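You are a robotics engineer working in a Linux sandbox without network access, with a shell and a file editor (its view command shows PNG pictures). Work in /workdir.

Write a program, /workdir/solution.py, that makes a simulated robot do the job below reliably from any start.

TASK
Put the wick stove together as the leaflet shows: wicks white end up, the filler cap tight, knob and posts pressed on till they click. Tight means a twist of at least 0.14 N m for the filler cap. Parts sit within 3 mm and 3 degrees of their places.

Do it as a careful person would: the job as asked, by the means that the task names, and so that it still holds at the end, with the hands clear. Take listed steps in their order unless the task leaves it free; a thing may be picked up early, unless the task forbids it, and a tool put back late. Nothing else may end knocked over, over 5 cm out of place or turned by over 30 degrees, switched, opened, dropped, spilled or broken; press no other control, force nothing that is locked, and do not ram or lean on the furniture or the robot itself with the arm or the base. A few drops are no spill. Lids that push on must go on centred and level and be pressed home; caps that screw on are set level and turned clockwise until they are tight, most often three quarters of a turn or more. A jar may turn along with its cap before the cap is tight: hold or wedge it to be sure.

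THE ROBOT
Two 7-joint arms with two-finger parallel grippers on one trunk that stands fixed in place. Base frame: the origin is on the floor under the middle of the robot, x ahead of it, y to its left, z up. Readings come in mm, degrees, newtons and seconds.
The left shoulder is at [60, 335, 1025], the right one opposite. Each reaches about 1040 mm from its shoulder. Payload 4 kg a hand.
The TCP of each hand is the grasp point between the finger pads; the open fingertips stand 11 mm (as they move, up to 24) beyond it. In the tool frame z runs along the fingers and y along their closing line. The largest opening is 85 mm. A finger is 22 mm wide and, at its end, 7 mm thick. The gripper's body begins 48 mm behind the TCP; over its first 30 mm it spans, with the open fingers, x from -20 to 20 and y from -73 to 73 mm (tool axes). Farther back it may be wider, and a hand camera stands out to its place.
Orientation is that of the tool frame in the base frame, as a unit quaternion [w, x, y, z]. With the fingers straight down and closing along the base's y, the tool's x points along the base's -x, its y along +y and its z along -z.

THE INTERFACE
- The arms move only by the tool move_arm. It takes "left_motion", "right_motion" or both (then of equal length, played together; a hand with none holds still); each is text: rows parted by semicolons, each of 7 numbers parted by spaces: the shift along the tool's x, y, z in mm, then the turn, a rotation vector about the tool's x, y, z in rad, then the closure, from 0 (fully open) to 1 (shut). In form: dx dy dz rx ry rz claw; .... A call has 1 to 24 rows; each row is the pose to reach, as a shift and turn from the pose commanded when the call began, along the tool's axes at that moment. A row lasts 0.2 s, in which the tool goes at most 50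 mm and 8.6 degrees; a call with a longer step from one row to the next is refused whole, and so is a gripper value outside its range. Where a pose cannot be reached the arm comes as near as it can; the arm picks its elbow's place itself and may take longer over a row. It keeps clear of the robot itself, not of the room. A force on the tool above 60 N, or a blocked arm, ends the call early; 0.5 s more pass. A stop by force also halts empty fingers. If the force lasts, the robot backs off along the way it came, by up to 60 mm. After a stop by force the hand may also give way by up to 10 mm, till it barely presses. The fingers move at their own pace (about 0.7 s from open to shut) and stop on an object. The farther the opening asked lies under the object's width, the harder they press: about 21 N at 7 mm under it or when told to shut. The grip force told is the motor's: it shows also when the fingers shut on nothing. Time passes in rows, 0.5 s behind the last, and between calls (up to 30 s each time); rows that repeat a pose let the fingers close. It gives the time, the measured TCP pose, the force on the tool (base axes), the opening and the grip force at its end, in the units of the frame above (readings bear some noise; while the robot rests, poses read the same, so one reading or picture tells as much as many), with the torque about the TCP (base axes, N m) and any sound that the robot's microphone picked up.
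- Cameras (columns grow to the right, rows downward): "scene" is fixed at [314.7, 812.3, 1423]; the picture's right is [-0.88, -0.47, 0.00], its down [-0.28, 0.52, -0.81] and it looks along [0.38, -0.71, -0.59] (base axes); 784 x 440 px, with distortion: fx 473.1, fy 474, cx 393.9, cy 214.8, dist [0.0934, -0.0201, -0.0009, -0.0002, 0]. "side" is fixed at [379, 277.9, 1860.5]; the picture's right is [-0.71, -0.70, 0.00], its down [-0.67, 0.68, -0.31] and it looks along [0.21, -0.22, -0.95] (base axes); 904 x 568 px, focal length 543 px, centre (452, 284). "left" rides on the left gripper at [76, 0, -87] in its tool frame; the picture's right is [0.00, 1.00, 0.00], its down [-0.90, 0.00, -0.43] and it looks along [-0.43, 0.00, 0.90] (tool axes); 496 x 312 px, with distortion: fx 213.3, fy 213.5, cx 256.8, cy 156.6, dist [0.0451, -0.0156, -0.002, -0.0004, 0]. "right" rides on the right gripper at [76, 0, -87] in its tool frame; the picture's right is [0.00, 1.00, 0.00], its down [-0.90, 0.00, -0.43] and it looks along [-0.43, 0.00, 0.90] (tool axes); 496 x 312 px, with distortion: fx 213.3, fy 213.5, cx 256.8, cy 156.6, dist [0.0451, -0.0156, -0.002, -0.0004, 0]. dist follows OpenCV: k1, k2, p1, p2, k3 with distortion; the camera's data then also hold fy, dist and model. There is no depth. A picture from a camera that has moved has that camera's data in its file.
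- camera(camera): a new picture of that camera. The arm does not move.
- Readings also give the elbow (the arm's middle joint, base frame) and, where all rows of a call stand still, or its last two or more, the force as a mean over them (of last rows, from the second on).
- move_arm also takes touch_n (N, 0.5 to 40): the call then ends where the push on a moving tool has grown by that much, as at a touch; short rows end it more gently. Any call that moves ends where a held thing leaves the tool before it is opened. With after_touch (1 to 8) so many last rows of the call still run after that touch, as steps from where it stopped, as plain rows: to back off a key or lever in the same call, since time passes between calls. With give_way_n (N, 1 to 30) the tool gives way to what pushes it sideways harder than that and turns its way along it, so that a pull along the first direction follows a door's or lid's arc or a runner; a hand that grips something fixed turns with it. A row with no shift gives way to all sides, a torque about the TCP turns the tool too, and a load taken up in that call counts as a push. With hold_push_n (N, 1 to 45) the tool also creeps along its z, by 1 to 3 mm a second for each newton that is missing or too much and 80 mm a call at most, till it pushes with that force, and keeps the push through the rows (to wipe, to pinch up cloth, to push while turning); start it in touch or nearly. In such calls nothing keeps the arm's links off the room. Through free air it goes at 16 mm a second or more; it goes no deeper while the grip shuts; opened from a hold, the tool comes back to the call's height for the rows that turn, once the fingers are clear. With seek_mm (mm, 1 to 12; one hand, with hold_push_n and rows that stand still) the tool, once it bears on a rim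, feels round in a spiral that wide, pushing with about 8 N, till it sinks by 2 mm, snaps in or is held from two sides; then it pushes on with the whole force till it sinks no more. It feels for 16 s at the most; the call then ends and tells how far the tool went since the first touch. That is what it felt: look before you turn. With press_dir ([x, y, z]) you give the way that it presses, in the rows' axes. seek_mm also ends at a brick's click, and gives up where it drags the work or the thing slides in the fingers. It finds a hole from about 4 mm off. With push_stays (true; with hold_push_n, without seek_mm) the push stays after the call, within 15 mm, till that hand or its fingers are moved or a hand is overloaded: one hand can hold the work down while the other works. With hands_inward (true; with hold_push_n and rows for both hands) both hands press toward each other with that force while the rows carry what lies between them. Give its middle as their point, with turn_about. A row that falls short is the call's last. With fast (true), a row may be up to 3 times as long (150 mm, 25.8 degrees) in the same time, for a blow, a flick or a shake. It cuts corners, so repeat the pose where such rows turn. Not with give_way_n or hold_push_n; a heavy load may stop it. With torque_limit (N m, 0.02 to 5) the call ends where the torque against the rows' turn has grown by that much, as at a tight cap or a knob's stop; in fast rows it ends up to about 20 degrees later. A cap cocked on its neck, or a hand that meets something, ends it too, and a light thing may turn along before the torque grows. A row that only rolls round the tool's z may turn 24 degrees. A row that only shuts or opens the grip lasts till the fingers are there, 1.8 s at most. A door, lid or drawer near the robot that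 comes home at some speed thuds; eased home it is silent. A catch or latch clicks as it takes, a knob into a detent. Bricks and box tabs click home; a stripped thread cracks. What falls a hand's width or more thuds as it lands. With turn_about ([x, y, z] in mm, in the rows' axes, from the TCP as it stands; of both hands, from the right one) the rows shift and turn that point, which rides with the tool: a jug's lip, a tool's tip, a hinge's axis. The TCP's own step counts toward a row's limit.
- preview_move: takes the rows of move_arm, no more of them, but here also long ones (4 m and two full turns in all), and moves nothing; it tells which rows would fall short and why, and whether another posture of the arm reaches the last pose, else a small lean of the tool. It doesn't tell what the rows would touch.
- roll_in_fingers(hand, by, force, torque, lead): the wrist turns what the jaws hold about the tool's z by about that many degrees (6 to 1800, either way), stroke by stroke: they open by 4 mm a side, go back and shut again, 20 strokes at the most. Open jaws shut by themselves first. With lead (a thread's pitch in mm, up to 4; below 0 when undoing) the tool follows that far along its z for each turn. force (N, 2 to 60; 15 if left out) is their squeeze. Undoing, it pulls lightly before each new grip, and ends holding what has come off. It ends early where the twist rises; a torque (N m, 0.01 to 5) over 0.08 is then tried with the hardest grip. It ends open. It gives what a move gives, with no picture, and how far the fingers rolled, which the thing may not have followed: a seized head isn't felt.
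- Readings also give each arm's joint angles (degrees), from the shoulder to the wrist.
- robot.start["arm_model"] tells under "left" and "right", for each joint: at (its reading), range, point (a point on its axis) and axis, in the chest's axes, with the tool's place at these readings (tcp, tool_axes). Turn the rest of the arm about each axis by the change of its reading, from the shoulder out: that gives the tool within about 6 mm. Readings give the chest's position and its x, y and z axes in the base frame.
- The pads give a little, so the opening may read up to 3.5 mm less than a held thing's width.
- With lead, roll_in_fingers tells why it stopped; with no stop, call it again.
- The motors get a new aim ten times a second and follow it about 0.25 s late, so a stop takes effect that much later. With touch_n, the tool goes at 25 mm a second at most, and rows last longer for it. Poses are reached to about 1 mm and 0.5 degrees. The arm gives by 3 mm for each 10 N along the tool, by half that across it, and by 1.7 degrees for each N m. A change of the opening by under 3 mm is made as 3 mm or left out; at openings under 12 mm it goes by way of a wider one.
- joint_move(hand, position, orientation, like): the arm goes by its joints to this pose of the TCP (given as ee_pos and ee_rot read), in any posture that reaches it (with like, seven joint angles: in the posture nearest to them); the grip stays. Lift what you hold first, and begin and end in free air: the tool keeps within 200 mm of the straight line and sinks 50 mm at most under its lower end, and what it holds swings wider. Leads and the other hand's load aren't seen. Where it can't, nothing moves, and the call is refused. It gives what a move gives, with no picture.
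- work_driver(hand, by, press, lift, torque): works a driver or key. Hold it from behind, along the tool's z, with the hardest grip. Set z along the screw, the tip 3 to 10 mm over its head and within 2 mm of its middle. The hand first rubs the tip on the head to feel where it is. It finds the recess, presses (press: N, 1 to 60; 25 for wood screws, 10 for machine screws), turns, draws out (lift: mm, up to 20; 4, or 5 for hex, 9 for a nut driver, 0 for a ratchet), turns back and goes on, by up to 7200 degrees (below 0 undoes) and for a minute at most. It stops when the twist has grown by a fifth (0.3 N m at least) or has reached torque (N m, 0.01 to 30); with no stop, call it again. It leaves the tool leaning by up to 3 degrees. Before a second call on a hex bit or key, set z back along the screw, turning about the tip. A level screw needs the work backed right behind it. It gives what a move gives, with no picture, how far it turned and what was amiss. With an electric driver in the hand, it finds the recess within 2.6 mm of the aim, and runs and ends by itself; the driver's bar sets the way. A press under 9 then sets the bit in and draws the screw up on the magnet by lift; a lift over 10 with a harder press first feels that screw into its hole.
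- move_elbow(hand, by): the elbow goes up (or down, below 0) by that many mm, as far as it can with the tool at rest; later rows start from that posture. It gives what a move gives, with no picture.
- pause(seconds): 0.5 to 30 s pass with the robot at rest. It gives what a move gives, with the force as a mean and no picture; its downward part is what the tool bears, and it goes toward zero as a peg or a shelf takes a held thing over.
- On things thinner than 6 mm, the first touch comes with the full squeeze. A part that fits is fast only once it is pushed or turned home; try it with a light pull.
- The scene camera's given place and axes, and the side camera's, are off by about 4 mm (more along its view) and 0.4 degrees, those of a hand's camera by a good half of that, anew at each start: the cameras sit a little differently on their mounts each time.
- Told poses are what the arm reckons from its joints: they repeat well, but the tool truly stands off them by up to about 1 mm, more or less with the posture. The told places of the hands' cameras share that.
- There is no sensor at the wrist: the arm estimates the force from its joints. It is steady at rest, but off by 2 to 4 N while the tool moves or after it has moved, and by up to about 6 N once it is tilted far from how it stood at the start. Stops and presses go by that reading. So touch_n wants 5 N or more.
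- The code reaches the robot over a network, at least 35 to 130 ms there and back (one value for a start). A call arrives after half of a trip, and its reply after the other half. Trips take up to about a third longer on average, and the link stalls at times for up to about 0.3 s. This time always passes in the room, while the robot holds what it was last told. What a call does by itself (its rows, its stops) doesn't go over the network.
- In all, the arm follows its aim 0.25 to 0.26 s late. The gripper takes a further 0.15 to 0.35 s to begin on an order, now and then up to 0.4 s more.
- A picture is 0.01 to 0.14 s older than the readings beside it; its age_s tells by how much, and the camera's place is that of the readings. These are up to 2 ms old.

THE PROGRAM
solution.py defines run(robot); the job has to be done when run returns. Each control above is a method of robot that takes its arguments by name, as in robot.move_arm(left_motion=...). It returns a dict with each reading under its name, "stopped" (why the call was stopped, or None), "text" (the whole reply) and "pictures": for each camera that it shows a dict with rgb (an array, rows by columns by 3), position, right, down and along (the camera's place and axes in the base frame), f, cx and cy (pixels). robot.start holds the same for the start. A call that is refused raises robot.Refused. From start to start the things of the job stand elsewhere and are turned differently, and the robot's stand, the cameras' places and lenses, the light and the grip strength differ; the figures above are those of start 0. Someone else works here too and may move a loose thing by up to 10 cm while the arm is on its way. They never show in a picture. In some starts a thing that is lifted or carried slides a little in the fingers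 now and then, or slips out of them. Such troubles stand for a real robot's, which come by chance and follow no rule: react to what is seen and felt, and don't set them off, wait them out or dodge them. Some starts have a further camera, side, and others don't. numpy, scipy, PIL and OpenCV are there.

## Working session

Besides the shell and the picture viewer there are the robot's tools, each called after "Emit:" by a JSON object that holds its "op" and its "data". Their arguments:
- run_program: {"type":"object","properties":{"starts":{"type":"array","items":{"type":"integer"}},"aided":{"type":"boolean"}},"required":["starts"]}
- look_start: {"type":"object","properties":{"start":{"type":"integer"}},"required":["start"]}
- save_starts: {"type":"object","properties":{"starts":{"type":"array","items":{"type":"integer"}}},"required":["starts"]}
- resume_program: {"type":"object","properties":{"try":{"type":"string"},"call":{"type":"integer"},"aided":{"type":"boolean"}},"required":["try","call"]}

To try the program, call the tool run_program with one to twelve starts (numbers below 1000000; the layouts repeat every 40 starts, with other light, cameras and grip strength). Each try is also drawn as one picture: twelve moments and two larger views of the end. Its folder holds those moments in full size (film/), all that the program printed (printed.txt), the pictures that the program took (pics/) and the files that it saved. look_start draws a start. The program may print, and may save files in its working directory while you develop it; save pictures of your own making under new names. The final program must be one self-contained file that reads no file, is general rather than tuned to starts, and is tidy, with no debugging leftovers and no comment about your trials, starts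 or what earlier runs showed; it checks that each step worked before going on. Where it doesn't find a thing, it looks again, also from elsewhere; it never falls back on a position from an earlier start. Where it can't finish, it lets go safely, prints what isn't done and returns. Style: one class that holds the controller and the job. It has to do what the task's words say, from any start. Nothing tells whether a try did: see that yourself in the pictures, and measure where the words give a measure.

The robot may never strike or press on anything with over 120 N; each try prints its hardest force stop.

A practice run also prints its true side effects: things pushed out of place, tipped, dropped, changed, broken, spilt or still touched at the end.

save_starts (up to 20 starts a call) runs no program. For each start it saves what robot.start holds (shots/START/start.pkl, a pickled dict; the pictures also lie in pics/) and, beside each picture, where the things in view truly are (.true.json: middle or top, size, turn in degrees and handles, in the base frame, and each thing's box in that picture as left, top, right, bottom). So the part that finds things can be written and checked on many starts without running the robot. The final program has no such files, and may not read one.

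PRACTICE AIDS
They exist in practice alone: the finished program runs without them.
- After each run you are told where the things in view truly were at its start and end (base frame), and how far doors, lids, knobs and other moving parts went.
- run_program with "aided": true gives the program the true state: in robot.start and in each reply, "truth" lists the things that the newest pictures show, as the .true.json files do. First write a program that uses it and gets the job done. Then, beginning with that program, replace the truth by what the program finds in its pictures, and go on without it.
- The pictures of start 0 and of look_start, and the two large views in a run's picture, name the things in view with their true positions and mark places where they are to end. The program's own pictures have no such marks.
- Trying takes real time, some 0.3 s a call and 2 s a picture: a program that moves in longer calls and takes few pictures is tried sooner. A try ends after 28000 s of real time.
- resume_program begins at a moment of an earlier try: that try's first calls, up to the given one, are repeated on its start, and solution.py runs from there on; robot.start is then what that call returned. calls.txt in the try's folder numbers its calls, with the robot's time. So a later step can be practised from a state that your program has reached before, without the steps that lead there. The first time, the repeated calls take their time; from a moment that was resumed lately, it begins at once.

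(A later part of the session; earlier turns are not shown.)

```bash
cd /workdir && cat src/d_views.py src/e_search.py
```

```text
# ------------------------------------------------------------------ pictures

def camera_pose(picture):
    return np.r_[np.column_stack([picture[key] for key in ("right", "down", "along", "position")]), [[0, 0, 0, 1]]]


def make_view(picture, pose, tool, opening):
    """An undistorted picture taken from `pose`; `free` marks the pixels that the hand leaves open."""
    height, width = picture["rgb"].shape[:2]
    lens = np.array([[picture["f"], 0, picture["cx"]], [0, picture.get("fy", picture["f"]), picture["cy"]], [0, 0, 1]])
    x, y = cv2.initUndistortRectifyMap(lens, np.array(picture.get("dist", [0.0] * 5), float), None, lens,
                                       (width, height), cv2.CV_32FC1)
    image = cv2.remap(picture["rgb"].astype(np.float32), x, y, cv2.INTER_CUBIC, borderMode=cv2.BORDER_REPLICATE)
    view = Record(image=image.clip(0, 255), lens=lens, pose=pose, eye=pose[:3, 3], maps={}, before=None,
                  trust=1)
    free = ((x > 3) & (x < width - 4) & (y > 3) & (y < height - 4)).astype(np.uint8)
    if tool is not None:
        for solid in hand_model(round(opening)).fingers:
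            pixels = project(view, apply(tool, grid(*zip(solid.low, solid.high))))
            cv2.fillConvexPoly(free, cv2.convexHull(pixels.round().astype(np.int32)), 0)
    view.free = cv2.erode(free, np.ones((3, 3), np.uint8), borderValue=0) > 0
    tone = 85 * np.log(view.image + 80)
    grey = tone.mean(2, keepdims=True)
    view.tone = 0.8 * grey + 2.5 * (tone - grey)
    return view


def project(view, points):
    p = (points - view.eye) @ (view.pose[:3, :3] @ view.lens.T)
    return p[..., :2] / np.maximum(p[..., 2:], 1e-3)


def pixel_index(view, pixels):
    """Row and column of the nearest pixels; what lies outside falls on the border, which is never free."""
    height, width = view.free.shape
    return ((pixels[..., 1] + 0.5).clip(0, height - 1).astype(int),
            (pixels[..., 0] + 0.5).clip(0, width - 1).astype(int))


def unblocked(points, seen, eye, things):
    """Those of the seen points that no thing hides from the eye."""
    for thing in things:
        back = inv(thing.pose)
        local, origin = apply(back, points), apply(back, eye[None])[0]
        near = seen & (norm(np.cross(unit(local - origin), thing.shape.middle - origin), axis=-1) < thing.shape.radius)
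        if near.any():
            seen[near] = ~np.any([hides(solid, local[near], origin[None]) for solid in thing.shape.solids], axis=0)
    return seen


def outline(shape, poses, view, blockers=(), stride=1):
    """A model's edges as a view shows them, for one pose or many."""
    eye = apply(inv(poses), view.eye[None])
    edges = [np.broadcast_to(shape.edges[::stride], poses.shape[:-2] + shape.edges[::stride].shape)]
    for solid in shape.solids:
        if solid.round and solid.colour and solid.high - solid.low > 8:
            side = line((0, 0, solid.low), (0, 0, solid.high), max(3, solid.outer / 8))[::stride]
            x, y, _ = np.moveaxis(eye - solid.pose[:3, 3], -1, 0)
            bearing = np.degrees(np.arctan2(y, x))
            spread = np.degrees(np.arccos(np.minimum(solid.outer / np.hypot(x, y), 1)))
            for x, y in (polar(solid.outer, bearing - spread), polar(solid.outer, bearing + spread)):
                edges.append(np.stack(np.broadcast_arrays(x + solid.pose[0, 3], y + solid.pose[1, 3], *side.T[2:]), -1))
    edges = np.concatenate(edges, -2)
    points = apply(poses, edges[..., :3])
    pixels = project(view, points)
    steps = 10 * (project(view, apply(poses, edges[..., :3] + 0.1 * edges[..., 3:])) - pixels)
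    exposed = unblocked(points, view.free[pixel_index(view, pixels)], view.eye, blockers)
    seen = exposed.copy()
    for solid in shape.solids:
        seen &= ~hides(solid, edges[..., :3], eye)
    normals = unit(steps[..., ::-1] * [1, -1])
    full = norm(edges[..., 3:], axis=-1) * view.lens[0, 0] / norm(eye - shape.middle, axis=-1)
    if shape.plain:
        beyond = normals @ np.swapaxes(pixels, -1, -2) - (normals * pixels).sum(-1, keepdims=True)
        outermost = np.minimum(beyond.max(-1), -beyond.min(-1)) < 0.4
        seen, full = seen & outermost, norm(steps, axis=-1) * outermost
    return Record(points=points, pixels=pixels, normals=normals, seen=seen,
                  lengths=norm(steps, axis=-1) * seen, exposed=(full * exposed).sum(-1), whole=full.sum(-1))


def nearest_edges(view, pixels, normals, reach):
    """The offsets along the normals at which the picture has an edge, and the edges' contrast."""
    steps = np.arange(-reach - 2.5, reach + 2.51, 0.5)
    profile = 0
    for aside in (-1, 0, 1):
        spots = (pixels + aside * normals[:, ::-1] * [1, -1])[:, None] + steps[:, None] * normals[:, None]
        profile = profile + cv2.remap(view.tone, spots.astype(np.float32), None, cv2.INTER_CUBIC) / 3
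    slope = 2 * norm(ndimage.gaussian_filter1d(profile, 1.3, axis=1, order=1), axis=2)
    before, here, after = slope[:, :-2], slope[:, 1:-1], slope[:, 2:]
    steps = steps[1:-1]
    peaks = here * (here >= before) * (here > after) * (abs(steps) <= reach) * np.exp(-0.5 * (steps / reach) ** 2)
    best = np.arange(len(pixels)), peaks.argmax(1)
    bend = np.minimum(before[best] - 2 * here[best] + after[best], -1e-6)
    return steps[best[1]] + (0.25 * (before[best] - after[best]) / bend).clip(-0.5, 0.5), peaks[best]


def fit(things, views, sigma, reaches=(4, 3, 2, 1.5, 1.5), blockers=(), pivot=None):
    """The small common motion of some things that lays their edges on those of the pictures.

    sigma tells how far they may stray: along and about the axes of `pivot`.
    """
    pivot = shift(*middle(things[0])) if pivot is None else pivot
    axes, stiffness, change = pivot[:3, :3], np.diag(1 / np.square(sigma)), np.zeros(6)
    motion = np.eye(4)
    for reach in reaches:
        slopes, offsets, weights = [np.zeros((0, 6))], [[]], [[]]
        for view, thing in product(views, things):
            edges = outline(thing.shape, motion @ thing.pose, view, [other for other in blockers if other is not thing])
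            if not edges.seen.any():
                continue
            points, pixels, normals = edges.points[edges.seen], edges.pixels[edges.seen], edges.normals[edges.seen]
            offset, contrast = nearest_edges(view, pixels, normals, reach)
            pull = np.stack([((project(view, points + 0.1 * axis) - pixels) * normals).sum(1) * 10 for axis in axes.T], 1)
            slopes.append(np.c_[pull, np.radians(np.cross((points - pivot[:3, 3]) @ axes, pull))])
            offsets.append(offset)
            weights.append(contrast ** 2 / (contrast ** 2 + 25) * np.minimum(edges.lengths[edges.seen] / 2, 1))
        slopes, offsets, weights = (np.concatenate(v) for v in (slopes, offsets, weights))
        offsets = offsets + slopes @ change
        for scale in (reach, reach / 2, reach / 3, reach / 3):
            weighted = slopes.T * weights / (1 + ((offsets - slopes @ change) / scale) ** 2)
            change = np.linalg.solve(weighted @ slopes + stiffness, weighted @ offsets)
        motion = pivot @ shift(*change[:3]) @ turn(*change[3:]) @ inv(pivot)
    return motion


def fitted(shape, pose, views, sigma, **options):
    return fit([Record(shape=shape, pose=pose)], views, sigma, **options) @ pose


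def calibrate(pictures, opening):
    """Where a hand's camera truly sits in the tool frame, from the open fingers in its pictures."""
    tip, edges = fingertip(opening), []
    for y in (-opening / 2, opening / 2):
        s = np.sign(y)
        edges += [line((-11, y, tip - 33), (-11, y, tip - 6), 2), line((-7, y, tip), (7, y, tip), 2),
                  line((9.6, y + 2 * s, tip - 1.8), (9.6, y + 5 * s, tip - 1.8), 0.8),
                  line((11, y + 6.5 * s, tip - 5), (11, y + 6.5 * s, tip - 30), 2.5),
                  line((11, y + 2 * s, tip - 37.5), (11, y + 5.5 * s, tip - 37.5), 0.8)]
    views = [make_view(picture, CAMERA, None, opening) for picture in pictures]
    fingers = Record(solids=[], edges=np.concatenate(edges), middle=np.zeros(3), plain=False)
    return inv(fitted(fingers, np.eye(4), views, [3] * 3 + [0.1] * 3, pivot=CAMERA,
                      reaches=(12, 10, 8, 6, 4, 3, 2, 1.5, 1.2, 1.2))) @ CAMERA


# ------------------------------------------------------------------ finding things

def board_colour(views):
    """The colour of the largest bright surface in the views; if it is burnt out, its hue is taken from its shade."""
    pixels = np.concatenate([view.image[view.free] for view in views]) + 1
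    low, high = np.percentile(pixels[:, 2], [76, 92])
    white = np.median(pixels[(pixels[:, 2] >= low) & (pixels[:, 2] <= high)], axis=0)
    shade = pixels[(pixels.max(1) < 240) & (pixels[:, 2] > 0.7 * white[2]) & (np.ptp(np.log(pixels / white), axis=1) < 0.2)]
    if white.max() > 245 and len(shade) > 100:
        white = np.median(shade / shade[:, 2:], axis=0) * white[2]
    return white


def shows_table(view, bench):
    """The pixels that have the table behind them rather than the room."""
    table = bench.shape.solids[-1]
    low, high = apply(bench.pose, np.array([table.low, table.high]))
    rows, columns = np.indices(view.free.shape)
    rays = np.dstack([columns, rows, 1 + 0 * rows]) @ (view.pose[:3, :3] @ inv(view.lens)).T
    spots = view.eye + rays * (view.eye[2] - high[2]) / np.maximum(-rays[..., 2:], 1e-3)
    return ((spots > low) & (spots < high))[..., :2].all(2)


def colour_map(view, colour):
    """How well each pixel matches a colour, from 0 to 1."""
    if colour not in view.maps:
        r, g, b = np.log((cv2.GaussianBlur(view.image, (0, 0), 0.7) + 8) / (view.white + 8)).transpose(2, 0, 1)
        misses = [sum(((value - value.clip(*limits)) / scale) ** 2 for value, limits, scale
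                      in zip((r - g, b - g, (r + g + b) / 3), ranges, (0.06, 0.06, 0.15)))
                  for ranges in COLOURS[colour]]
        view.maps[colour] = (view.trust * np.exp(-np.min(misses, axis=0))).astype(np.float16)
    return view.maps[colour]


def change_map(view):
    """How much each pixel differs from an earlier picture from the same place, from 0 to 1."""
    if "change" not in view.maps:
        old, level = view.before
        step = np.outer(view.eye - old.eye, UP) / (level - view.eye[2])
        warp = old.lens @ old.pose[:3, :3].T @ (np.eye(3) + step) @ view.pose[:3, :3] @ inv(view.lens)
        then = cv2.warpPerspective(old.tone, warp, view.free.shape[::-1], flags=cv2.INTER_CUBIC | cv2.WARP_INVERSE_MAP)
        now, then = (cv2.GaussianBlur(tone, (0, 0), 0.8) for tone in (view.tone, then))
        noise = np.median(norm(now - then - cv2.blur(now - then, (15, 15)), axis=2)[view.free])
        broad = cv2.medianBlur((128 + 2 * (now - then)).clip(0, 255).astype(np.uint8), 19) / np.float32(2) - 64
        slope = norm(np.hypot(*np.gradient(then, axis=(0, 1))), axis=2)
        change = np.maximum(norm(now - then - broad, axis=2) - 1.5 * noise - 0.4 * slope, 0)
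        view.maps["change"] = change / (change + 2 * noise + 2)
    return view.maps["change"]


def sheen_map(view):
    """How much bluer each pixel is than its surroundings, from 0 to 1: steel that lies flat mirrors the ceiling."""
    if "sheen" not in view.maps:
        blue = (128 + 2 * cv2.GaussianBlur(view.tone[..., 2] - view.tone[..., 0], (0, 0), 0.7)).clip(0, 255)
        excess = np.maximum(blue - cv2.medianBlur(blue.astype(np.uint8), 23) - 6, 0)
        view.maps["sheen"] = excess / (excess + 25)
    return view.maps["sheen"]


def cue_map(shape, view):
    """What gives a thing away: its main colour or, for a thin shiny rod, that it wasn't there before."""
    if shape.rod:
        return change_map(view) if view.before else None
    return colour_map(view, shape.colour)


def fresh_cue_map(shape, view, known):
    """The cue, played down where a known thing of the same colour accounts for it."""
    weight = np.ones(view.free.shape, np.float32)
    for thing in known:
        if thing.shape.colour == shape.colour and not (shape.rod or thing.shape.rod or thing.shape.level):
            pixels = project(view, apply(thing.pose, thing.shape.points)).clip(-5000, 5000)
            cv2.fillConvexPoly(weight, cv2.convexHull(pixels.astype(np.int32)), 0.5)
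    return weight * cue_map(shape, view)


def edge_map(view, spread):
    """How clearly there is an edge near each pixel, from 0 to 1, for eight directions of its normal."""
    if spread not in view.maps:
        dx, dy = (ndimage.gaussian_filter(view.tone, (0.8, 0.8, 0), order) for order in ((0, 1, 0), (1, 0, 0)))
        slopes = [norm(dx * x + dy * y, axis=2) for x, y in zip(*np.float32(polar(1, np.arange(0, 180, 22.5))))]
        grain = cv2.GaussianBlur(np.min(slopes, axis=0), (0, 0), 4)
        layers = []
        for k, slope in enumerate(slopes):
            contrast = np.maximum(slope - slopes[k - 4] - 1.6 * grain, 0)
            layer = contrast / (contrast + 1.5 + cv2.GaussianBlur(slope, (0, 0), 4))
            wide = cv2.dilate(layer, np.ones((2 * spread + 1,) * 2, np.uint8))
            layers.append((layer + cv2.GaussianBlur(wide, (0, 0), 0.4 + spread / 2) * 2) / 3)
        view.maps[spread] = np.dstack(layers).astype(np.float16)
    return view.maps[spread]


def coverage(points, views, maps, blockers=()):
    """The mean of one map per view over the places where the views show some points."""
    total, count = 0, 0
    for view, values in zip(views, maps):
        if values is not None:
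            index = pixel_index(view, project(view, points))
            shown = unblocked(points, view.free[index], view.eye, blockers)
            total, count = total + (values[index] * shown).sum(-1, float), count + shown.sum(-1)
    return total / (count + 0.4 * points.shape[-2])


def evidence(shape, poses, views, spread=0, blockers=(), stride=1):
    """How well the pictures bear out a model at each pose: its edges, weighed by its cue."""
    found, expected = 0, 0
    for view in views:
        edges = outline(shape, poses, view, blockers, stride)
        layer = np.round(np.arctan2(edges.normals[..., 1], edges.normals[..., 0]) / np.pi * 8).astype(int) % 8
        found += (edge_map(view, spread)[(*pixel_index(view, edges.pixels), layer)] * edges.lengths).sum(-1)
        expected += (edges.lengths.sum(-1) + 0.5 * edges.exposed + 0.5 * edges.whole / len(views)) / 2
    if shape.rod:
        steel = apply(poses, line((0, 0, 0), (0, 0, shape.solids[0].high), 3)[:, :3])
        found *= 1 + coverage(steel, views, [sheen_map(view) for view in views], blockers) * (1 - poses[..., 2, 2] ** 2)
    maps = [cue_map(shape, view) for view in views]
    if all(values is None for values in maps):
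        return found / expected
    cue = coverage(apply(poses, shape.spots[::stride]), views, maps, blockers)
    return found / expected * (2 * cue if shape.rod else 0.25 + 0.9 * cue)


def presence(shape, pose, views, known):
    """How well close views bear out a thing at one pose. A wick in a hole differs from the hole by its white end."""
    score = evidence(shape, pose, views, 0, known)
    if shape.solids[-1].colour == "cotton":
        end = apply(pose, grid([-2, 0, 2], [-2, 0, 2], [shape.height]))
        score *= 0.6 + 1.6 * coverage(end, views, [colour_map(view, "cotton") for view in views], known)
    return score


def proposals(shape, views, low, high, turns, known):
    """For each orientation, the poses at which most of the model's main colour stands out in the views.

    Its middle lies between low and high in x and y, its lowest point between them in z.
    """
    cell = shape.cell
    pad = int(shape.radius / cell) + 2
    count = np.ceil((high - low) / cell).astype(int) + 1
    lowest = apply(turns, shape.points - shape.middle)[..., 2].min(1)
    steps = np.round((apply(turns, shape.spots - shape.middle) - lowest[:, None, None] * UP) / cell).astype(int) + [pad, pad, 0]
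    size = count + [2 * pad, 2 * pad, steps[..., 2].max()]
    views = [view for view in views if view.before or not shape.rod]
    maps, volume = [fresh_cue_map(shape, view, known) for view in views], np.zeros(np.roll(size, 1), np.float32)
    for z, layer in enumerate(volume):
        cells = low + cell * (grid(np.arange(size[0]), np.arange(size[1]), [z]) - [pad, pad, 0]).reshape(*size[:2], 3)
        layer[:] = coverage(cells[:, :, None], views, maps)
        around, busy = ndimage.gaussian_filter(layer, 3), layer > 0.1
        layer[busy] *= separation(known, cells[busy], 1) > 0
        layer -= 0.7 * around
    poses = []
    for rotation, offsets, foot in zip(turns, steps, lowest):
        match = sum(volume[z:z + count[2], x:x + count[0], y:y + count[1]] for x, y, z in offsets)
        best = match.max(0)
        x, y = np.nonzero(best == ndimage.maximum_filter(best, 5))
        top = np.argsort(-best[x, y])[:2 + 600 // len(turns)]
        places = low + cell * np.c_[x[top], y[top], match[:, x[top], y[top]].argmax(0)] - foot * UP
        poses.append(shift(*places.T) @ rotation @ shift(*-shape.middle))
    return np.concatenate(poses)


def distinct(shape, poses, scores, count):
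    """The best poses that differ from one another, not all in one place."""
    marks = apply(poses, shape.middle + np.array([[0, 0, 0], [0, 0, 20], [20 * bool(shape.spin), 0, 0]]))
    scores, chosen = scores.copy(), []
    while len(chosen) < count and scores.max() > 0:
        chosen.append(scores.argmax())
        gaps = norm(marks - marks[chosen[-1]], axis=2)
        scores *= np.where(gaps.max(1) < 9, 0, np.where(gaps[:, 0] < 40, 0.94, 1))
    return poses[chosen]


def clearance(shape, poses, known):
    """The gap between a thing and the nearest known one; below 0 where they overlap."""
    return separation(known, apply(poses, np.concatenate([shape.edges[::2, :3], shape.spots])), 12).min(-1)


def footing(shape, poses, known):
    """1 where a thing stands or lies on something; less where it leans, floats, sinks in or is off the table."""
    lean = shape.radius * np.radians((angle(poses[..., :3, 2], UP) + 45) % 90 - 45)
    upright = 1 / (1 + (lean / 75) ** 2)
    if not known:
        return upright
    gap = clearance(shape, poses, known)
    off = separation(known, apply(poses, shape.middle[None]) - 300 * UP, 1)[..., 0] > 0
    return upright * (0.5 + 0.5 / (1 + (gap / np.where(gap > 0, 8, 6)) ** 2)) * np.where(off, 0.5, 1)


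def steadiness(shape, pose, known):
    """1 where a thing has its middle over what it touches; less where it would topple."""
    points = apply(pose, np.concatenate([shape.edges[:, :3], shape.points]))
    gaps = separation(known, points, 20)
    contacts = (points - apply(pose, shape.middle[None]))[gaps < gaps.min() + 2.5, :2]
    overhang = max(0, (contacts @ np.array(polar(1, np.arange(0, 360, 15)))).min(0).max())
    return 0.7 + 0.3 / (1 + (5 * overhang / shape.radius) ** 2)


def climb(shape, poses, views, known):
    """Better each pose by trying others around it, in ever smaller steps."""
    random = np.random.default_rng(0)
    lean = min(14, np.degrees(1.5 * shape.cell / shape.radius))
    size = np.array([shape.cell] * 3 + [lean * (not shape.level)] * 2 + [lean])
    for scale, spread in ((1, 2), (0.8, 2), (0.6, 1), (0.4, 1), (0.3, 1)):
        steps = (random.normal(size=(50, 6)) * size * scale * (np.arange(50) > 0)[:, None]).T
        tries = poses[:, None] @ shift(*shape.middle) @ shift(*steps[:3]) @ turn(*steps[3:]) @ shift(*-shape.middle)
        scores = [evidence(shape, some, views, spread, stride=2) * footing(shape, some, known)
                  for some in np.split(tries, range(4, len(tries), 4))]
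        poses = tries[np.arange(len(poses)), np.concatenate(scores).argmax(1)]
    return poses


def laid_down(shape, pose, known):
    """The nearest pose in which a thing stands or lies flat on what is under it."""
    axis = pose[:3, 2]
    flat = np.sign(axis[2]) * UP if abs(axis[2]) > 0.7 else axis * [1, 1, 0]
    centre = shift(*apply(pose, shape.middle[None])[0])
    pose = centre @ swing(axis, flat) @ inv(centre) @ pose
    heights = shift(z=np.arange(9, -9, -0.5)) @ pose
    return heights[np.argmax(clearance(shape, heights, known) < 0.25)]


def settle(shape, pose, views, known, flat):
    """Fit a rough pose to the pictures, flat on its support or at any lean, and find its turn about its axis."""
    sigma = [5, 5, 0.1 if known else 5, 0.01, 0.01, 8] if flat else [5, 5, 5, 10, 10, 10]
    if flat and known:
        pose = laid_down(shape, pose, known)
    pose = fitted(shape, pose, views, sigma, blockers=known)
    if shape.spin:
        turned = pose @ turn(z=np.arange(0, shape.spin, 2))
        pose = fitted(shape, turned[evidence(shape, turned, views, 1).argmax()], views, sigma, blockers=known)
    return right_way_round(shape, pose, views, known) if shape.rod else pose


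def right_way_round(shape, pose, views, known):
    """Slide a rod along its axis, either end first, to where its ends match the pictures best."""
    ends = np.array([np.eye(4), shape.flip])
    poses = (pose @ shift(z=np.arange(-24, 25))[:, None] @ ends).reshape(-1, 4, 4)
    scores = evidence(shape, poses, views, 0, known) * footing(shape, poses, known) * (1 + 0.2 * poses[:, 2, 2])
    blueness = [view.tone[..., 2] - view.tone[..., 0] for view in views]
    body, top = (coverage(apply(poses, skin(solid, 2.5, inset=True)), views, blueness, known) for solid in shape.solids)
    if shape.solids[1].colour == "cotton":
        scores *= 1 + np.tanh((body - top) / 20) * (1 - poses[:, 2, 2] ** 2)
    return poses[scores.argmax()]


def wrong_way_round(shape, pose, views, known):
    """Whether the end of a knob or cap that should be hollow looks plain, or the other one hollow."""
    vote = 0
    for view, (z, outward) in product(views if shape.mouth else [], ((0, -1), (shape.height, 1))):
        face = apply(pose, skin(tube(shape.mouth, z, z), 1.5))
        facing = outward * pose[:3, 2] @ unit(view.eye - face.mean(0))
        index = pixel_index(view, project(view, face))
        if facing > 0.25 and unblocked(face, view.free[index], view.eye, known).all():
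            dark, bright = np.percentile(view.image[index].max(1) + 10, [8, 75])
            vote += outward * facing * (0.78 - dark / bright)
    return vote > 0


def search(shape, views, low, high, known, sockets=(), decoys=()):
    """The pose of a thing that the views bear out best, and how well they do.

    It rests on something in the region from low to high, or sits in one of the sockets.
    Decoys are places where it has been looked for in vain.
    """
    def likelihood(poses):
        misses = sum(norm(apply(poses, shape.middle[None])[..., 0, :] - decoy, axis=-1) < 25 for decoy in decoys)
        return footing(shape, poses, known) * 0.7 ** misses

    axes = directions(15)
    axes = axes[axes[:, 2] > -0.1] if shape.reversible else axes
    turns = turn(z=np.arange(0, shape.spin, shape.spin / 36)) if shape.level else swing(UP, axes)
    poses = proposals(shape, views, np.array(low, float), np.array(high, float), turns, known)
    scores = [evidence(shape, some, views, 2, stride=2) * likelihood(some) for some in np.array_split(poses, 8)]
    poses = distinct(shape, poses, np.concatenate(scores) + 1e-6, 16)
    poses = climb(shape, poses, views, known)
    poses = distinct(shape, poses, evidence(shape, poses, views, 1) * likelihood(poses) + 1e-6, 6)
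    if not (shape.level or shape.reversible or shape.rod):
        poses = np.concatenate([poses, poses[:2] @ shape.flip])
    if shape.mouth:
        centre = shift(*apply(poses[0], shape.middle[None])[0])
        poses = np.concatenate([poses, centre @ swing(UP, directions(30)) @ shift(*-shape.middle)])
    found = []
    for pose, flat in product(poses, [True] if shape.level else [True, False]):
        pose = settle(shape, pose, views, known, flat)
        doubt = (1 if flat else 0.95 * steadiness(shape, pose, known)) * (0.7 if wrong_way_round(shape, pose, views, known) else 1)
        found.append((pose, doubt * evidence(shape, pose, views, 0, known) * likelihood(pose)))
    for pose in sockets:
        pose = fitted(shape, pose, views, [1.5, 1.5, 2, 1, 1, 1], blockers=known)
        found.append((pose, 1.05 * evidence(shape, pose, views, 0, known)))
    return max(found, key=lambda pair: pair[1])
```

```bash
cd /workdir && cat src/f_plan.py; cat h_dev.py; cat ed.py; cat rv.py; cat w10.py; cat w3.py; nproc
```

```text
# ------------------------------------------------------------------ planning

HOVER = 45      # how far behind its grasp a hand takes a last look


def room(tools, opening, things, horizon=70):
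    """How near the hand comes to any of the things, at each tool pose."""
    hand = hand_model(round(opening))
    return (separation(things, apply(tools, hand.points), horizon) - hand.room).min(-1)


def crowding(gaps):
    """What it costs to pass things at these gaps."""
    return np.where(gaps < 0.6, np.inf, (np.maximum(7 - gaps, 0) / 6) ** 2)


def effort(arm, tools, rise=0):
    """What it costs an arm to reach tool poses and to rise from them."""
    across = np.maximum(-arm.side * tools[..., 1, 3] - 100, 0) / 200
    return (strain(arm.shoulder, tools) + strain(arm.shoulder, shift(z=rise) @ tools)) / 2 + across ** 4


@lru_cache(maxsize=None)
def holds(name):
    """The ways to hold a part: the tool's poses in its frame, with their grips, costs and levers."""
    part, found = make_thing(name, np.eye(4)), []
    for grip in part.shape.grips:
        tip = fingertip(grip.width)
        pads = [(0, grip.depth), (0, grip.depth / 2), (0, 1)] + [(s * (11 - c), c) for c in (5.5, 3.6, 2.1) for s in (-1, 1)]
        ways = np.array([(anchor, x, depth, pitch, flip) for anchor, (x, depth), pitch, flip in product(
            grip.anchors, pads, range(-180, 180, 15), (0, 180) if grip.x or grip.y else (0,))])
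        anchor, x, depth, pitch, flip = ways.T
        tools = (turn(z=grip.yaw) @ shift(grip.x, grip.y, anchor) @ turn(z=flip) @ turn(y=pitch) @ DOWN
                 @ shift(-x, 0, depth - tip))
        heights = np.arange(grip.low, grip.high) + 0.5
        on_pad = apply(inv(tools) @ turn(z=grip.yaw), grid([grip.x], [grip.y], heights))
        touching = (abs(on_pad[..., 0]) <= 11) & (on_pad[..., 2] <= tip)
        contact = np.maximum(touching.sum(1), 0.1)
        cost = (8 / np.minimum(contact, 22) + np.minimum(abs(pitch), 45) / (45 if grip.y else 90)
                + abs(anchor - grip.anchors[0]) / 60 + abs(x) / 25 + (grip.depth - depth) / 40)
        if part.shape.rod:
            slant = angle((tools @ CAMERA)[:, :3, 3], UP)
            cost += part.shape.height / 110 * np.maximum(1 - slant / 12, 0)      # the camera can't see its foot
        lever = abs(touching @ heights / contact - part.shape.middle[2]) * part.shape.height / 150 / contact
        for k in np.nonzero((contact >= 4) & (room(tools, grip.width + 6, [part]) > 0))[0]:
            found.append(Record(tool=tools[k], grip=grip, cost=cost[k], lever=lever[k]))
    return found


def cheapest(costs, extra):
    """The index with the least total cost, and that cost; `extra` is asked for as few indices as need be."""
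    best = None, np.inf
    order = np.argsort(costs)
    for batch in np.split(order, range(6, len(order), 6)):
        batch = batch[costs[batch] < best[1]]
        if not len(batch):
            break
        totals = costs[batch] + extra(batch)
        best = min(best, (batch[totals.argmin()], totals.min()), key=lambda pair: pair[1])
    return best


def squared_up(thing):
    """A thing's pose; if it is round, turned about its axis so that its y is level."""
    if thing.shape.spin:
        return thing.pose
    x, y, _ = thing.pose[2, :3]
    return thing.pose @ turn(z=np.degrees(np.arctan2(y, x)))


def grasp_options(arms, thing, turns, goals, obstacles):
    """For each arm and hold, the tool poses at which a thing may be taken and set down, and what each costs."""
    shape, ways = thing.shape, holds(thing.name)
    held = np.array([way.tool for way in ways])[:, None]
    tips = np.array([grid([-11, 11], [-way.grip.width / 2 - 4, way.grip.width / 2 + 4], [fingertip(way.grip.width)])
                     for way in ways])[:, None]
    for arm, end in product(arms, [np.eye(4)] + [shape.flip] * shape.reversible):
        pose = squared_up(thing) @ end
        tools = pose @ turns @ held, goals @ held
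        costs = [effort(arm, tools[0], HOVER + 15), effort(arm, tools[1], shape.rise + 10)]
        for cost, poses in zip(costs, tools):
            within = np.isfinite(cost)
            cost[within] += np.where(separation(obstacles, apply(poses, tips)[within], 1).min(1) < 0.6, np.inf, 0)
        lean = max(np.hypot(*pose[:2, 2]), np.hypot(*goals[0, :2, 2]))
        for k, way in enumerate(ways):
            base = way.cost + lean * way.lever + 0.3 * arm.parked
            yield Record(bound=base + costs[0][k].min() + costs[1][k].min(), base=base, arm=arm, pose=pose,
                         grip=way.grip, picks=tools[0][k], places=tools[1][k], costs=[cost[k] for cost in costs])


def transfers(arms, thing, target, obstacles, drops):
    """The ways to take a thing and to let it go at one of the heights `drops` over a target, the best first."""
    turns = turn(z=np.arange(0, 360, thing.shape.spin or 15))
    goals, heights = np.concatenate([target @ turns] * len(drops)), np.repeat(drops, len(turns))
    options = grasp_options(arms, thing, turns, shift(z=heights) @ goals, obstacles)
    backs, ready = shift(z=-np.array([0, HOVER / 2, HOVER])), []
    for option in sorted((option for option in options if option.bound < np.inf), key=lambda one: one.bound)[:300]:
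        while ready and ready[0].cost <= option.bound:
            yield ready.pop(0)
        grip, here = option.grip, make_thing(thing.name, option.pose)

        def near_pick(opening):
            return lambda k: np.maximum(
                crowding(room(option.picks[k, None] @ backs, opening, obstacles).min(1)),
                crowding(4 + room(option.picks[k, None] @ backs, opening, [here]).min(1)))

        def near_place(k):
            tools = option.places[k, None]
            path = np.concatenate([tools @ backs, shift(z=np.array([15, 35])) @ tools], 1)
            return crowding(room(path, grip.release, obstacles).min(1))

        (pick, pick_cost), opening = min(
            ((cheapest(option.costs[0] + 0.6 * (spare < 16), near_pick(grip.width + spare)), grip.width + spare)
             for spare in (16, 9)), key=lambda pair: pair[0][1])
        place, place_cost = cheapest(option.costs[1] + heights / 30, near_place) if pick is not None else (None, 0)
        if place is not None:
            ready.append(Record(cost=option.base + pick_cost + place_cost, arm=option.arm, grip=grip, opening=opening,
                                pose=option.pose, grasp=inv(option.pose) @ option.picks[pick], drop=heights[place],
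                                goal=goals[place] @ inv(turns[pick])))
            ready.sort(key=lambda plan: plan.cost)
    yield from ready


def plan_transfer(arms, thing, target, obstacles, drops=(0,)):
    """The best of those ways for which the whole route is within the arm's reach."""
    for plan in islice(transfers(arms, thing, target, obstacles, drops), 12):
        start, goal = plan.pose @ plan.grasp, shift(z=thing.shape.rise) @ plan.goal @ plan.grasp
        load = apply(inv(plan.grasp), thing.shape.points)
        route = plan_route(plan.arm, start, goal, plan.grip.width, load, obstacles, 0)
        if strain(plan.arm.shoulder, route).max() < np.inf:
            return plan
    return None


def plan_look(arms, target, distance, obstacles, slant=30, unlike=(), axis=None):
    """The arm and tool pose from which to look at the middle of some points.

    The view differs from earlier ones, most from the last, and shows an end of the axis if one is given.
    """
    yaw, pitch, roll = grid(np.arange(0, 360, 15), np.arange(-10, 61, 10), [-20, 0, 20]).T
    tools = turn(z=yaw) @ turn(y=pitch) @ turn(x=roll) @ DOWN
    rays = (tools @ CAMERA)[:, :3, :3] @ unit(np.array([0, -0.14, 1]))
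    eyes = target.mean(0) - distance * rays
    tools[:, :3, 3] = eyes - (tools @ CAMERA)[:, :3, 3]
    costs = (angle(rays, -UP) - slant) ** 2 / 400 + abs(roll) / 100 + abs(yaw - 180) / (30 * slant)
    for view, least in zip(unlike[::-1], (50, 30, 30)):
        costs += np.maximum(least - angle(rays, target.mean(0) - view.eye), 0) ** 2 / 200
    if axis is not None:
        costs += 8 * np.maximum(0.55 - abs(rays @ axis), 0)

    def extra(batch):
        shown = [unblocked(target, np.ones(len(target), bool), eye, obstacles).mean() for eye in eyes[batch]]
        return crowding(room(tools[batch], OPEN, obstacles, 90) - 22) + 6 * (1 - np.array(shown))

    (index, cost), arm = min(((cheapest(costs + effort(arm, tools, 40) + 0.8 * arm.parked, extra), arm) for arm in arms),
                             key=lambda pair: pair[0][1])
    return (arm, tools[index]) if np.isfinite(cost) else None


def plan_showing(arm, pose, obstacles):
    """The nearest place beside a pose at which the hand's camera sees its rod's foot against a plain ground."""
    load = arm.load
    offsets = grid(span(-40, 40, 5), span(-40, 40, 5), [0])
    tool = pose @ inv(load.hold)
    rims = [apply(thing.pose, points) for thing in obstacles for points in [thing.shape.edges[:, :3]] + [
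        apply(solid.pose, ring(solid.outer, solid.high)[:, :3]) for solid in thing.shape.solids if solid.round]]
    ray = unit((pose - tool @ arm.mount)[:3, 3])
    gaps = norm(np.cross(np.concatenate(rims) - pose[:3, 3] - offsets[:, None], ray), axis=-1).min(1)
    costs = np.maximum(13 - gaps, 0) / 2 + norm(offsets, axis=1) / 30 + effort(arm, shift(*offsets.T) @ tool).clip(0, 9)

    def extra(batch):
        ways = shift(*(offsets[batch, None] * span(0.2, 1, 0.2)[:, None]).transpose(2, 0, 1))
        gaps = np.minimum(room(ways @ tool, load.grip.width, obstacles), clearance(load.part.shape, ways @ pose, obstacles))
        return crowding(gaps.min(1) - 3).clip(0, 20)

    return shift(*offsets[cheapest(costs, extra)[0]]) @ pose


def coordinates(arm, tool):
    """A tool pose as place, lean and roll, the roll counted so that the wrist never winds up."""
    lean = swing(-UP, tool[:3, 2])
    x, y, _ = -(inv(lean) @ tool)[:3, 0]
    out = tool[:3, 3] - WRIST * tool[:3, 2] - arm.shoulder
    bearing = np.degrees(np.arctan2(out[1], out[0]))
    return np.r_[tool[:3, 3], rotation_vector(lean)[:2], (np.degrees(np.arctan2(y, x)) - bearing) % 360 + bearing]


def interpolate(arm, waypoints, step, twist=7.5):
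    """Tool poses after the first waypoint along all the others, at most `step` mm and `twist` degrees apart."""
    marks = np.array([coordinates(arm, tool) for tool in waypoints])
    legs = np.diff(marks, axis=0)
    reached = np.r_[0, np.cumsum(np.maximum(norm(legs[:, :3], axis=1) / step, norm(legs[:, 3:], axis=1) / twist) + 1e-6)]
    x, y, z, lean_x, lean_y, roll = (np.interp(span(0, reached[-1], 1)[1:], reached, values) for values in marks.T)
    return shift(x, y, z) @ turn(lean_x, lean_y) @ turn(z=roll) @ DOWN


def plan_route(arm, start, goal, opening, load, obstacles, floor):
    """Poses from over the start to over the goal that keep hand and load well off all things and over the floor."""
    hand, margin = hand_model(round(opening)), 16 if len(load) else 30
    body, needs = np.concatenate([hand.points, load]), np.r_[hand.room, np.zeros(len(load))] + margin
    ceiling = max(map(top, obstacles))

    def lifted(*detour):
        tools = np.concatenate([[start], interpolate(arm, [start, *detour, goal], 20, 10)])
        points = apply(tools, body)
        lowest = (points[..., 2] - needs).min(1)
        least = np.maximum(floor - lowest, 0)
        lifts = np.maximum(ceiling - lowest, least)
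        sinking = lifts > least
        while sinking.any():
            gaps = (separation(obstacles, points[sinking] + lifts[sinking, None, None] * UP, 130) - needs).min(1)
            lifts[sinking] = np.maximum(lifts[sinking] - np.maximum(gaps + 4, 0), least[sinking])
            sinking[sinking] = (gaps > 0) & (lifts[sinking] > least[sinking])
        lifts = ndimage.maximum_filter1d(lifts, 3)
        for first, last in combinations(range(len(lifts)), 2):
            between = slice(first, last + 1)
            lifts[between] = np.maximum(lifts[between], np.linspace(lifts[first], lifts[last], last - first + 1))
        return shift(z=lifts) @ tools

    def cost(tools):
        return tools[:, 2, 3].max() + 1.6 * len(tools) + 40 * np.minimum(strain(arm.shoulder, tools), 10).max()

    routes = [lifted()]
    climbs = routes[0][:, 2, 3].max() > routes[0][[0, -1], 2, 3].max() + 30
    if (climbs and len(load)) or strain(arm.shoulder, routes[0]).max() > 1:
        direct, aside = interpolate(arm, [start, goal], 25), unit(np.cross(UP, goal[:3, 3] - start[:3, 3]))
        routes += [lifted(shift(*(off * aside)) @ direct[round(part * (len(direct) - 1))])
                   for part, off in product((0.4, 0.8, 1), (-160, -100, 100, 160))]
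    return min(routes, key=cost)


# ================================================================== development wrapper
import pickle, time, traceback
np.set_printoptions(precision=1, suppress=True, linewidth=250)
_N = {'stove wick': 'wick', 'wick knob': 'knob', 'support post': 'post'}
def _truth(r):
    t = r.get('truth') or []
    return t['things'] if isinstance(t, dict) else t
class _Proxy:
    def __init__(s, robot, dev): s._r, s._d, s.start, s.Refused, s.n = robot, dev, robot.start, robot.Refused, 0
    def __getattr__(s, name):
        def f(**k):
            s.n += 1
            try: r = getattr(s._r, name)(**k)
            except s.Refused as e: s._d.note('REFUSED', name, e); raise
            if name == 'camera': s._d.truth = _truth(r); s._d.npic += 1; return r
            h = k.get('hand') or ('left' if 'left_motion' in k else 'right')
            extra = [l[:170].replace('the force on the tool changed by as much as was asked', 'TOUCH').split('; the commanded')[0] for l in r['text'].split('\n') if not l.startswith(('t:', 'left_', 'right_', 'chest', 'left joints', 'right joints'))]
            s._d.calls.write(f"{s.n} t{r['t']} {name[:5]} {h[0]} n{k.get(h+'_motion','').count(';')+1} {({a:b for a,b in k.items() if 'motion' not in a and a not in ('hand','position','orientation','like')} or '')} p{r[h+'_ee_pos']} F{r[h+'_contact_force']} w{r[h+'_grip_width']} f{r[h+'_finger_force']} J{np.round(r[h+'_joint angles']).astype(int).tolist()} {extra or ''}\n")
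            odd = [e for e in extra if 'TOUCH' not in e and not e.startswith(('fingers rolled', 'strokes'))]
            if odd: s._d.note('   !', odd)
            return r
        return f
class Dev(StoveAssembly):
    def __init__(s, robot):
        s.log, s.calls, s.truth, s.npic, s.rec, s.stack = open('log.txt', 'w', 1), open('moves.txt', 'w', 1), [], 0, [], []
        super().__init__(_Proxy(robot, s))
    def note(s, *a):
        print(f"{s.robot.n}/{s.npic}", *a, file=s.log); print('#', *a, file=s.calls)
    def err(s, t):
        c = [u for u in s.truth if _N.get(u['name'], u['name']) == t.name]
        if not c: return ''
        P = apply(t.pose, t.shape.points); m = (P.min(0) + P.max(0)) / 2; u = min(c, key=lambda u: norm(m - u['centre']))
        return f"err{m-u['centre']} T{angle(t.pose[:3,2],UP):.0f}/{u['tilt']}"
    def state(s): return [(t.name, t.pose, t.seated, t.lost) for t in s.things]
    def shoot(s, arm):
        sh = super().shoot(arm); L = arm.load
        s.rec.append(dict(k=s.npic, why=tuple(s.stack), hand=arm.name, tool=sh.tool, opening=sh.opening, things=s.state(), truth=s.truth, load=L and (L.part.name, L.hold, L.grip), part=[t is getattr(s, 'cur', None) for t in s.things + [getattr(s, 'cur', None)]].index(True)))
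        return sh
def _wrap(name, after):
    def f(s, *a, **k):
        s.stack.append(name); t0 = time.process_time()
        if name in ('bring', 'locate'): s.cur = a[0]
        try: r = getattr(StoveAssembly, name)(s, *a, **k)
        except Trouble as e:
            if not getattr(e, 'told', 0): s.note('TROUBLE', '>'.join(s.stack), e, _last); e.told = 1
            raise
        finally: s.stack.pop()
        m = after and after(s, r, *a)
        if m: s.note(' ' * len(s.stack) + name, m + (f' cpu{time.process_time()-t0:.0f}' if time.process_time() - t0 > 6 else ''))
        return r
    setattr(Dev, name, f)
_last = {'ev': 0}
def _spy(name):
    g = globals()[name]
    def f(*a, **k):
        r = g(*a, **k)
        if name == 'search': _last['s'] = round(float(r[1]), 2)
        elif np.ndim(r) == 0: _last['ev'] = round(float(r), 2)
        return r
    globals()[name] = f
_spy('search'); _spy('presence')
def _m(M, at): return f"{apply(M,at[None])[0]-at}r{rotation_vector(M)}"
_wrap('take_stock', lambda s, r: f"S{s.stove.pose[:3,3]} yaw{rotation_vector(s.stove.pose)[2]:.1f} " )
_wrap('locate', lambda s, r, p: f"{p.name} {middle(p)-s.stove.pose[:3,3]} T{angle(p.pose[:3,2],UP):.0f} {_last} {s.err(p)}")
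_wrap('plan_fitting', lambda s, p, t, *a: 'lay_aside' not in s.stack and (f"{t.name} none" if not p else f"{t.name} {p.arm.name} c{p.cost:.1f} w{p.grip.width}/{p.opening} pitch{angle(p.grasp[:3,2],-UP):.0f} at{p.grasp[:3,3]} drop{p.drop}"))
_wrap('pick', lambda s, r, p, pl: f"ev{_last['ev']} moved{(p.pose-pl.pose)[:3,3]} w{s.width(pl.arm)} f{s.reading[pl.arm.name+'_finger_force']} {s.err(p)}")
def _sight(s, arm):
    h = arm.load.hold; s.stack.append('sight'); M = StoveAssembly.sight(s, arm); s.stack.pop(); p = arm.load.part
    s.note(f"   sight hold{_m(arm.load.hold@inv(h),h[:3,3])} {s.err(p)}"); return M
Dev.sight = _sight
_wrap('register', lambda s, M, v: s.stack[-1] == 'insert' and f"{_m(M,s.cur.pose[:3,3])} {s.err(s.cur)}")
def _go(s, arm, goal, step=35, touch=None):
    r = StoveAssembly.go(s, arm, goal, step, touch)
    if step == 1.3 and s.stack[-1] == 'insert': s.note(f"   tap {r} z{s.cur.pose[2,3]-s.stove.pose[2,3]:.1f} F{s.reading[arm.name+'_contact_force']}")
    return r
Dev.go = _go
_wrap('insert', None)
_wrap('press', lambda s, r, arm: f"{r} F{s.reading[arm.name+'_contact_force']}")
_wrap('confirm', lambda s, r, p, arm: f"ev{_last['ev']} misfit{min(misfit(p.shape,p.pose,s.stove.pose@st.seat) for st in s.open_steps(p.name)):.2f} {s.err(p)}")
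def _tb(name):
    g = getattr(Dev, name)
    def f(s, *a, **k):
        try: return g(s, *a, **k)
        except (Trouble, s.robot.Refused): raise
        except Exception: s.note(traceback.format_exc()); raise
    setattr(Dev, name, f)
for _n in ('complete', 'take_stock', 'find_rods'): _tb(_n)
_wrap('find_in_holes', lambda s, r, *a: f"{r} {_last}")
for _n in ('survey', 'bring', 'secure', 'look_closely', 'travel', 'park', 'release', 'empty_hands', 'update_others'): _wrap(_n, None)
for _n in ('tighten', 'press_from_above', 'lay_aside'): _wrap(_n, lambda s, r, *a: 'done')
def run(robot):
    s = Dev(robot); t0 = time.time()
    try: s.run()
    except Exception: s.note(traceback.format_exc()); print(traceback.format_exc()[-600:])
    s.note(f"END t{s.reading['t']} real{time.time()-t0:.0f} cpu{time.process_time():.0f} mem{__import__('resource').getrusage(0).ru_maxrss>>10}")
    pickle.dump(dict(rec=s.rec, mount={a.name: a.mount for a in s.arms}, white={a.name: a.white for a in s.arms}, things=s.state()), open('rec.pkl', 'wb'))
"""helpers to edit the sources"""
import re
def sub(f,a,b,n=1):
    p='/workdir/'+(f if '.' in f else [x for x in __import__('glob').glob('src/*.py',root_dir='/workdir') if x.startswith('src/'+f)][0]); s=open(p).read()
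    assert s.count(a)>=1,('missing',a[:60]); assert n==0 or s.count(a)==n,('count',s.count(a),a[:60])
    open(p,'w').write(s.replace(a,b))
def redef(f,name,new):
    """replace a function or method (with what follows up to the next def at the same or lower indent)"""
    p='/workdir/'+[x for x in __import__('glob').glob('src/*.py',root_dir='/workdir') if x.startswith('src/'+f)][0]; s=open(p).read()
    m=re.search(r'^( *)(@[\w()=]+\n *)?def '+name+r'\(',s,re.M); ind=len(m.group(1)); lines=s[m.start():].split('\n'); k=2 if m.group(2) else 1
    while k<len(lines) and (not lines[k].strip() or len(lines[k])-len(lines[k].lstrip())>ind): k+=1
    while not lines[k-1].strip(): k-=1
    old='\n'.join(lines[:k]); rest=s[m.start()+len(old):]
    if not new: rest=rest.lstrip('\n')
    open(p,'w').write(s[:m.start()]+new.strip('\n')+rest)
from dev import *
import json,os
from PIL import Image
class Run:
    def __init__(s,tag):
        s.dir=sorted(glob.glob(f'runs/{tag}')+glob.glob(f'runs/{tag}_*'))[0]; s.d=pickle.load(open(s.dir+'/rec.pkl','rb'))
        s.files=[f for f in sorted(glob.glob(s.dir+'/pics/*.png'),key=lambda f:int(os.path.basename(f).split('_')[0])) if not os.path.basename(f).startswith('000_')]
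        s.rec={r['k']:r for r in s.d['rec']}; s.cache={}
    def pic(s,k):
        f=s.files[k-1]; p=json.load(open(f[:-4]+'.json')); p['rgb']=np.array(Image.open(f).convert('RGB')); return p
    def view(s,k):
        if k not in s.cache:
            r=s.rec[k]; v=make_view(s.pic(k),r['tool']@s.d['mount'][r['hand']],r['tool'],r['opening']); v.white=s.d['white'][r['hand']]; s.cache[k]=v
        return s.cache[k]
    def things(s,k):
        out=[]
        for n,p,seated,lost in s.rec[k]['things']:
            t=make_thing(n,p); t.seated,t.lost=seated,lost; out.append(t)
        return out
    def part(s,k): return s.things(k)[s.rec[k]['part']]
    def true(s,k,t):
        c=[u for u in s.rec[k]['truth'] if NAME.get(u['name'],u['name'])==t.name]
        return min(c,key=lambda u:norm(middle(t)-u['centre'])) if c else None
    def crop(s,k,w=90,size=260,over=True,X=None):
        t=s.part(k); return label(show(s.view(k),[(t.shape,t.pose)]*over,middle(t) if X is None else X,w,size),f"{k} {s.rec[k]['why'][-1]}")
def sheet(ims,n=6,f='v/a.png'):
    ims=list(ims); ims+=[ims[0]*0]*(-len(ims)%n); cv2.imwrite(f,np.vstack([np.hstack(ims[i:i+n]) for i in range(0,len(ims),n)]))
from rv import *
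import sys
def cases(names,pat='runs/0[12][0-9]_*'):
    for d in sorted(glob.glob(pat)):
        if not os.path.exists(d+'/rec.pkl') or int(d[5:8])<19: continue
        R=Run(d[5:])
        for k,r in R.rec.items():
            if r['why'][-1:]==('sight',) and r['load'][0] in names and r['truth']:
                T=R.things(k); P=T[r['part']]; u=R.true(k,P)
                if u and norm(middle(P)-u['centre'])<30: yield d[5:],k,R,P,[t for t in T if t is not P and not t.lost],u,r
def centre(P,pose):
    q=apply(pose,P.shape.points); return (q.min(0)+q.max(0))/2
if __name__=='__main__':
    for tag,k,R,P,known,u,r in cases(sys.argv[1].split(',')):
        g=inv(r['load'][1]); tip=(g@shift(z=fingertip(2)))[2,3]
        print(tag[:3],tag[9:],P.name[:5],f"pitch{angle(g[:3,2],-UP):.0f} deep{P.shape.height-tip:.0f}",(u['centre']-centre(P,P.pose)).round().astype(int),u['tilt'],end=' | ')
from rv import *
import time,sys
def state(tag,k):
    R=Run(tag); T=R.things(k); part=T[R.rec[k]['part']]
    arms=[Record(name=n,side=s,shoulder=np.array([60,335*s,1025.]),parked=False,mount=R.d['mount'][n]) for n,s in(('left',1),('right',-1))]
    J=object.__new__(StoveAssembly); J.arms=arms; J.things=T; J.stove=T[0]; J.bench=T[1]; J.backdrop=make_thing('backdrop',shift(*T[0].pose[:3,3]))
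    J.steps=[Record(name=n,seat=s,done=any(t.seated and t.name==n and misfit(t.shape,t.pose,T[0].pose@s)<2 for t in T)) for n,s in STEPS]
    return J,part
def desc(p): return p and f"{p.arm.name} c{p.cost:.1f} o{p.opening} pitch{angle(p.grasp[:3,2],-UP):.0f} at{p.grasp[:3,3]} drop{p.drop}"
if __name__=='__main__':
  for tag,k in [('021_start2',103),('021_start7',70),('021_start7',96),('021_start7',117),('021_start7',160),('021_start7',201),('021_start18',143),('021_start18',154),('021_start11',112)]:
    J,part=state(tag,k); part.lost=False; t0=time.time(); p=J.plan_fitting(part,J.others(part)); print(tag,k,part.name,middle(part)-J.stove.pose[:3,3],part.pose[:3,2],len(J.open_seats(part.name)),desc(p),f'{time.time()-t0:.0f}s')
2
```

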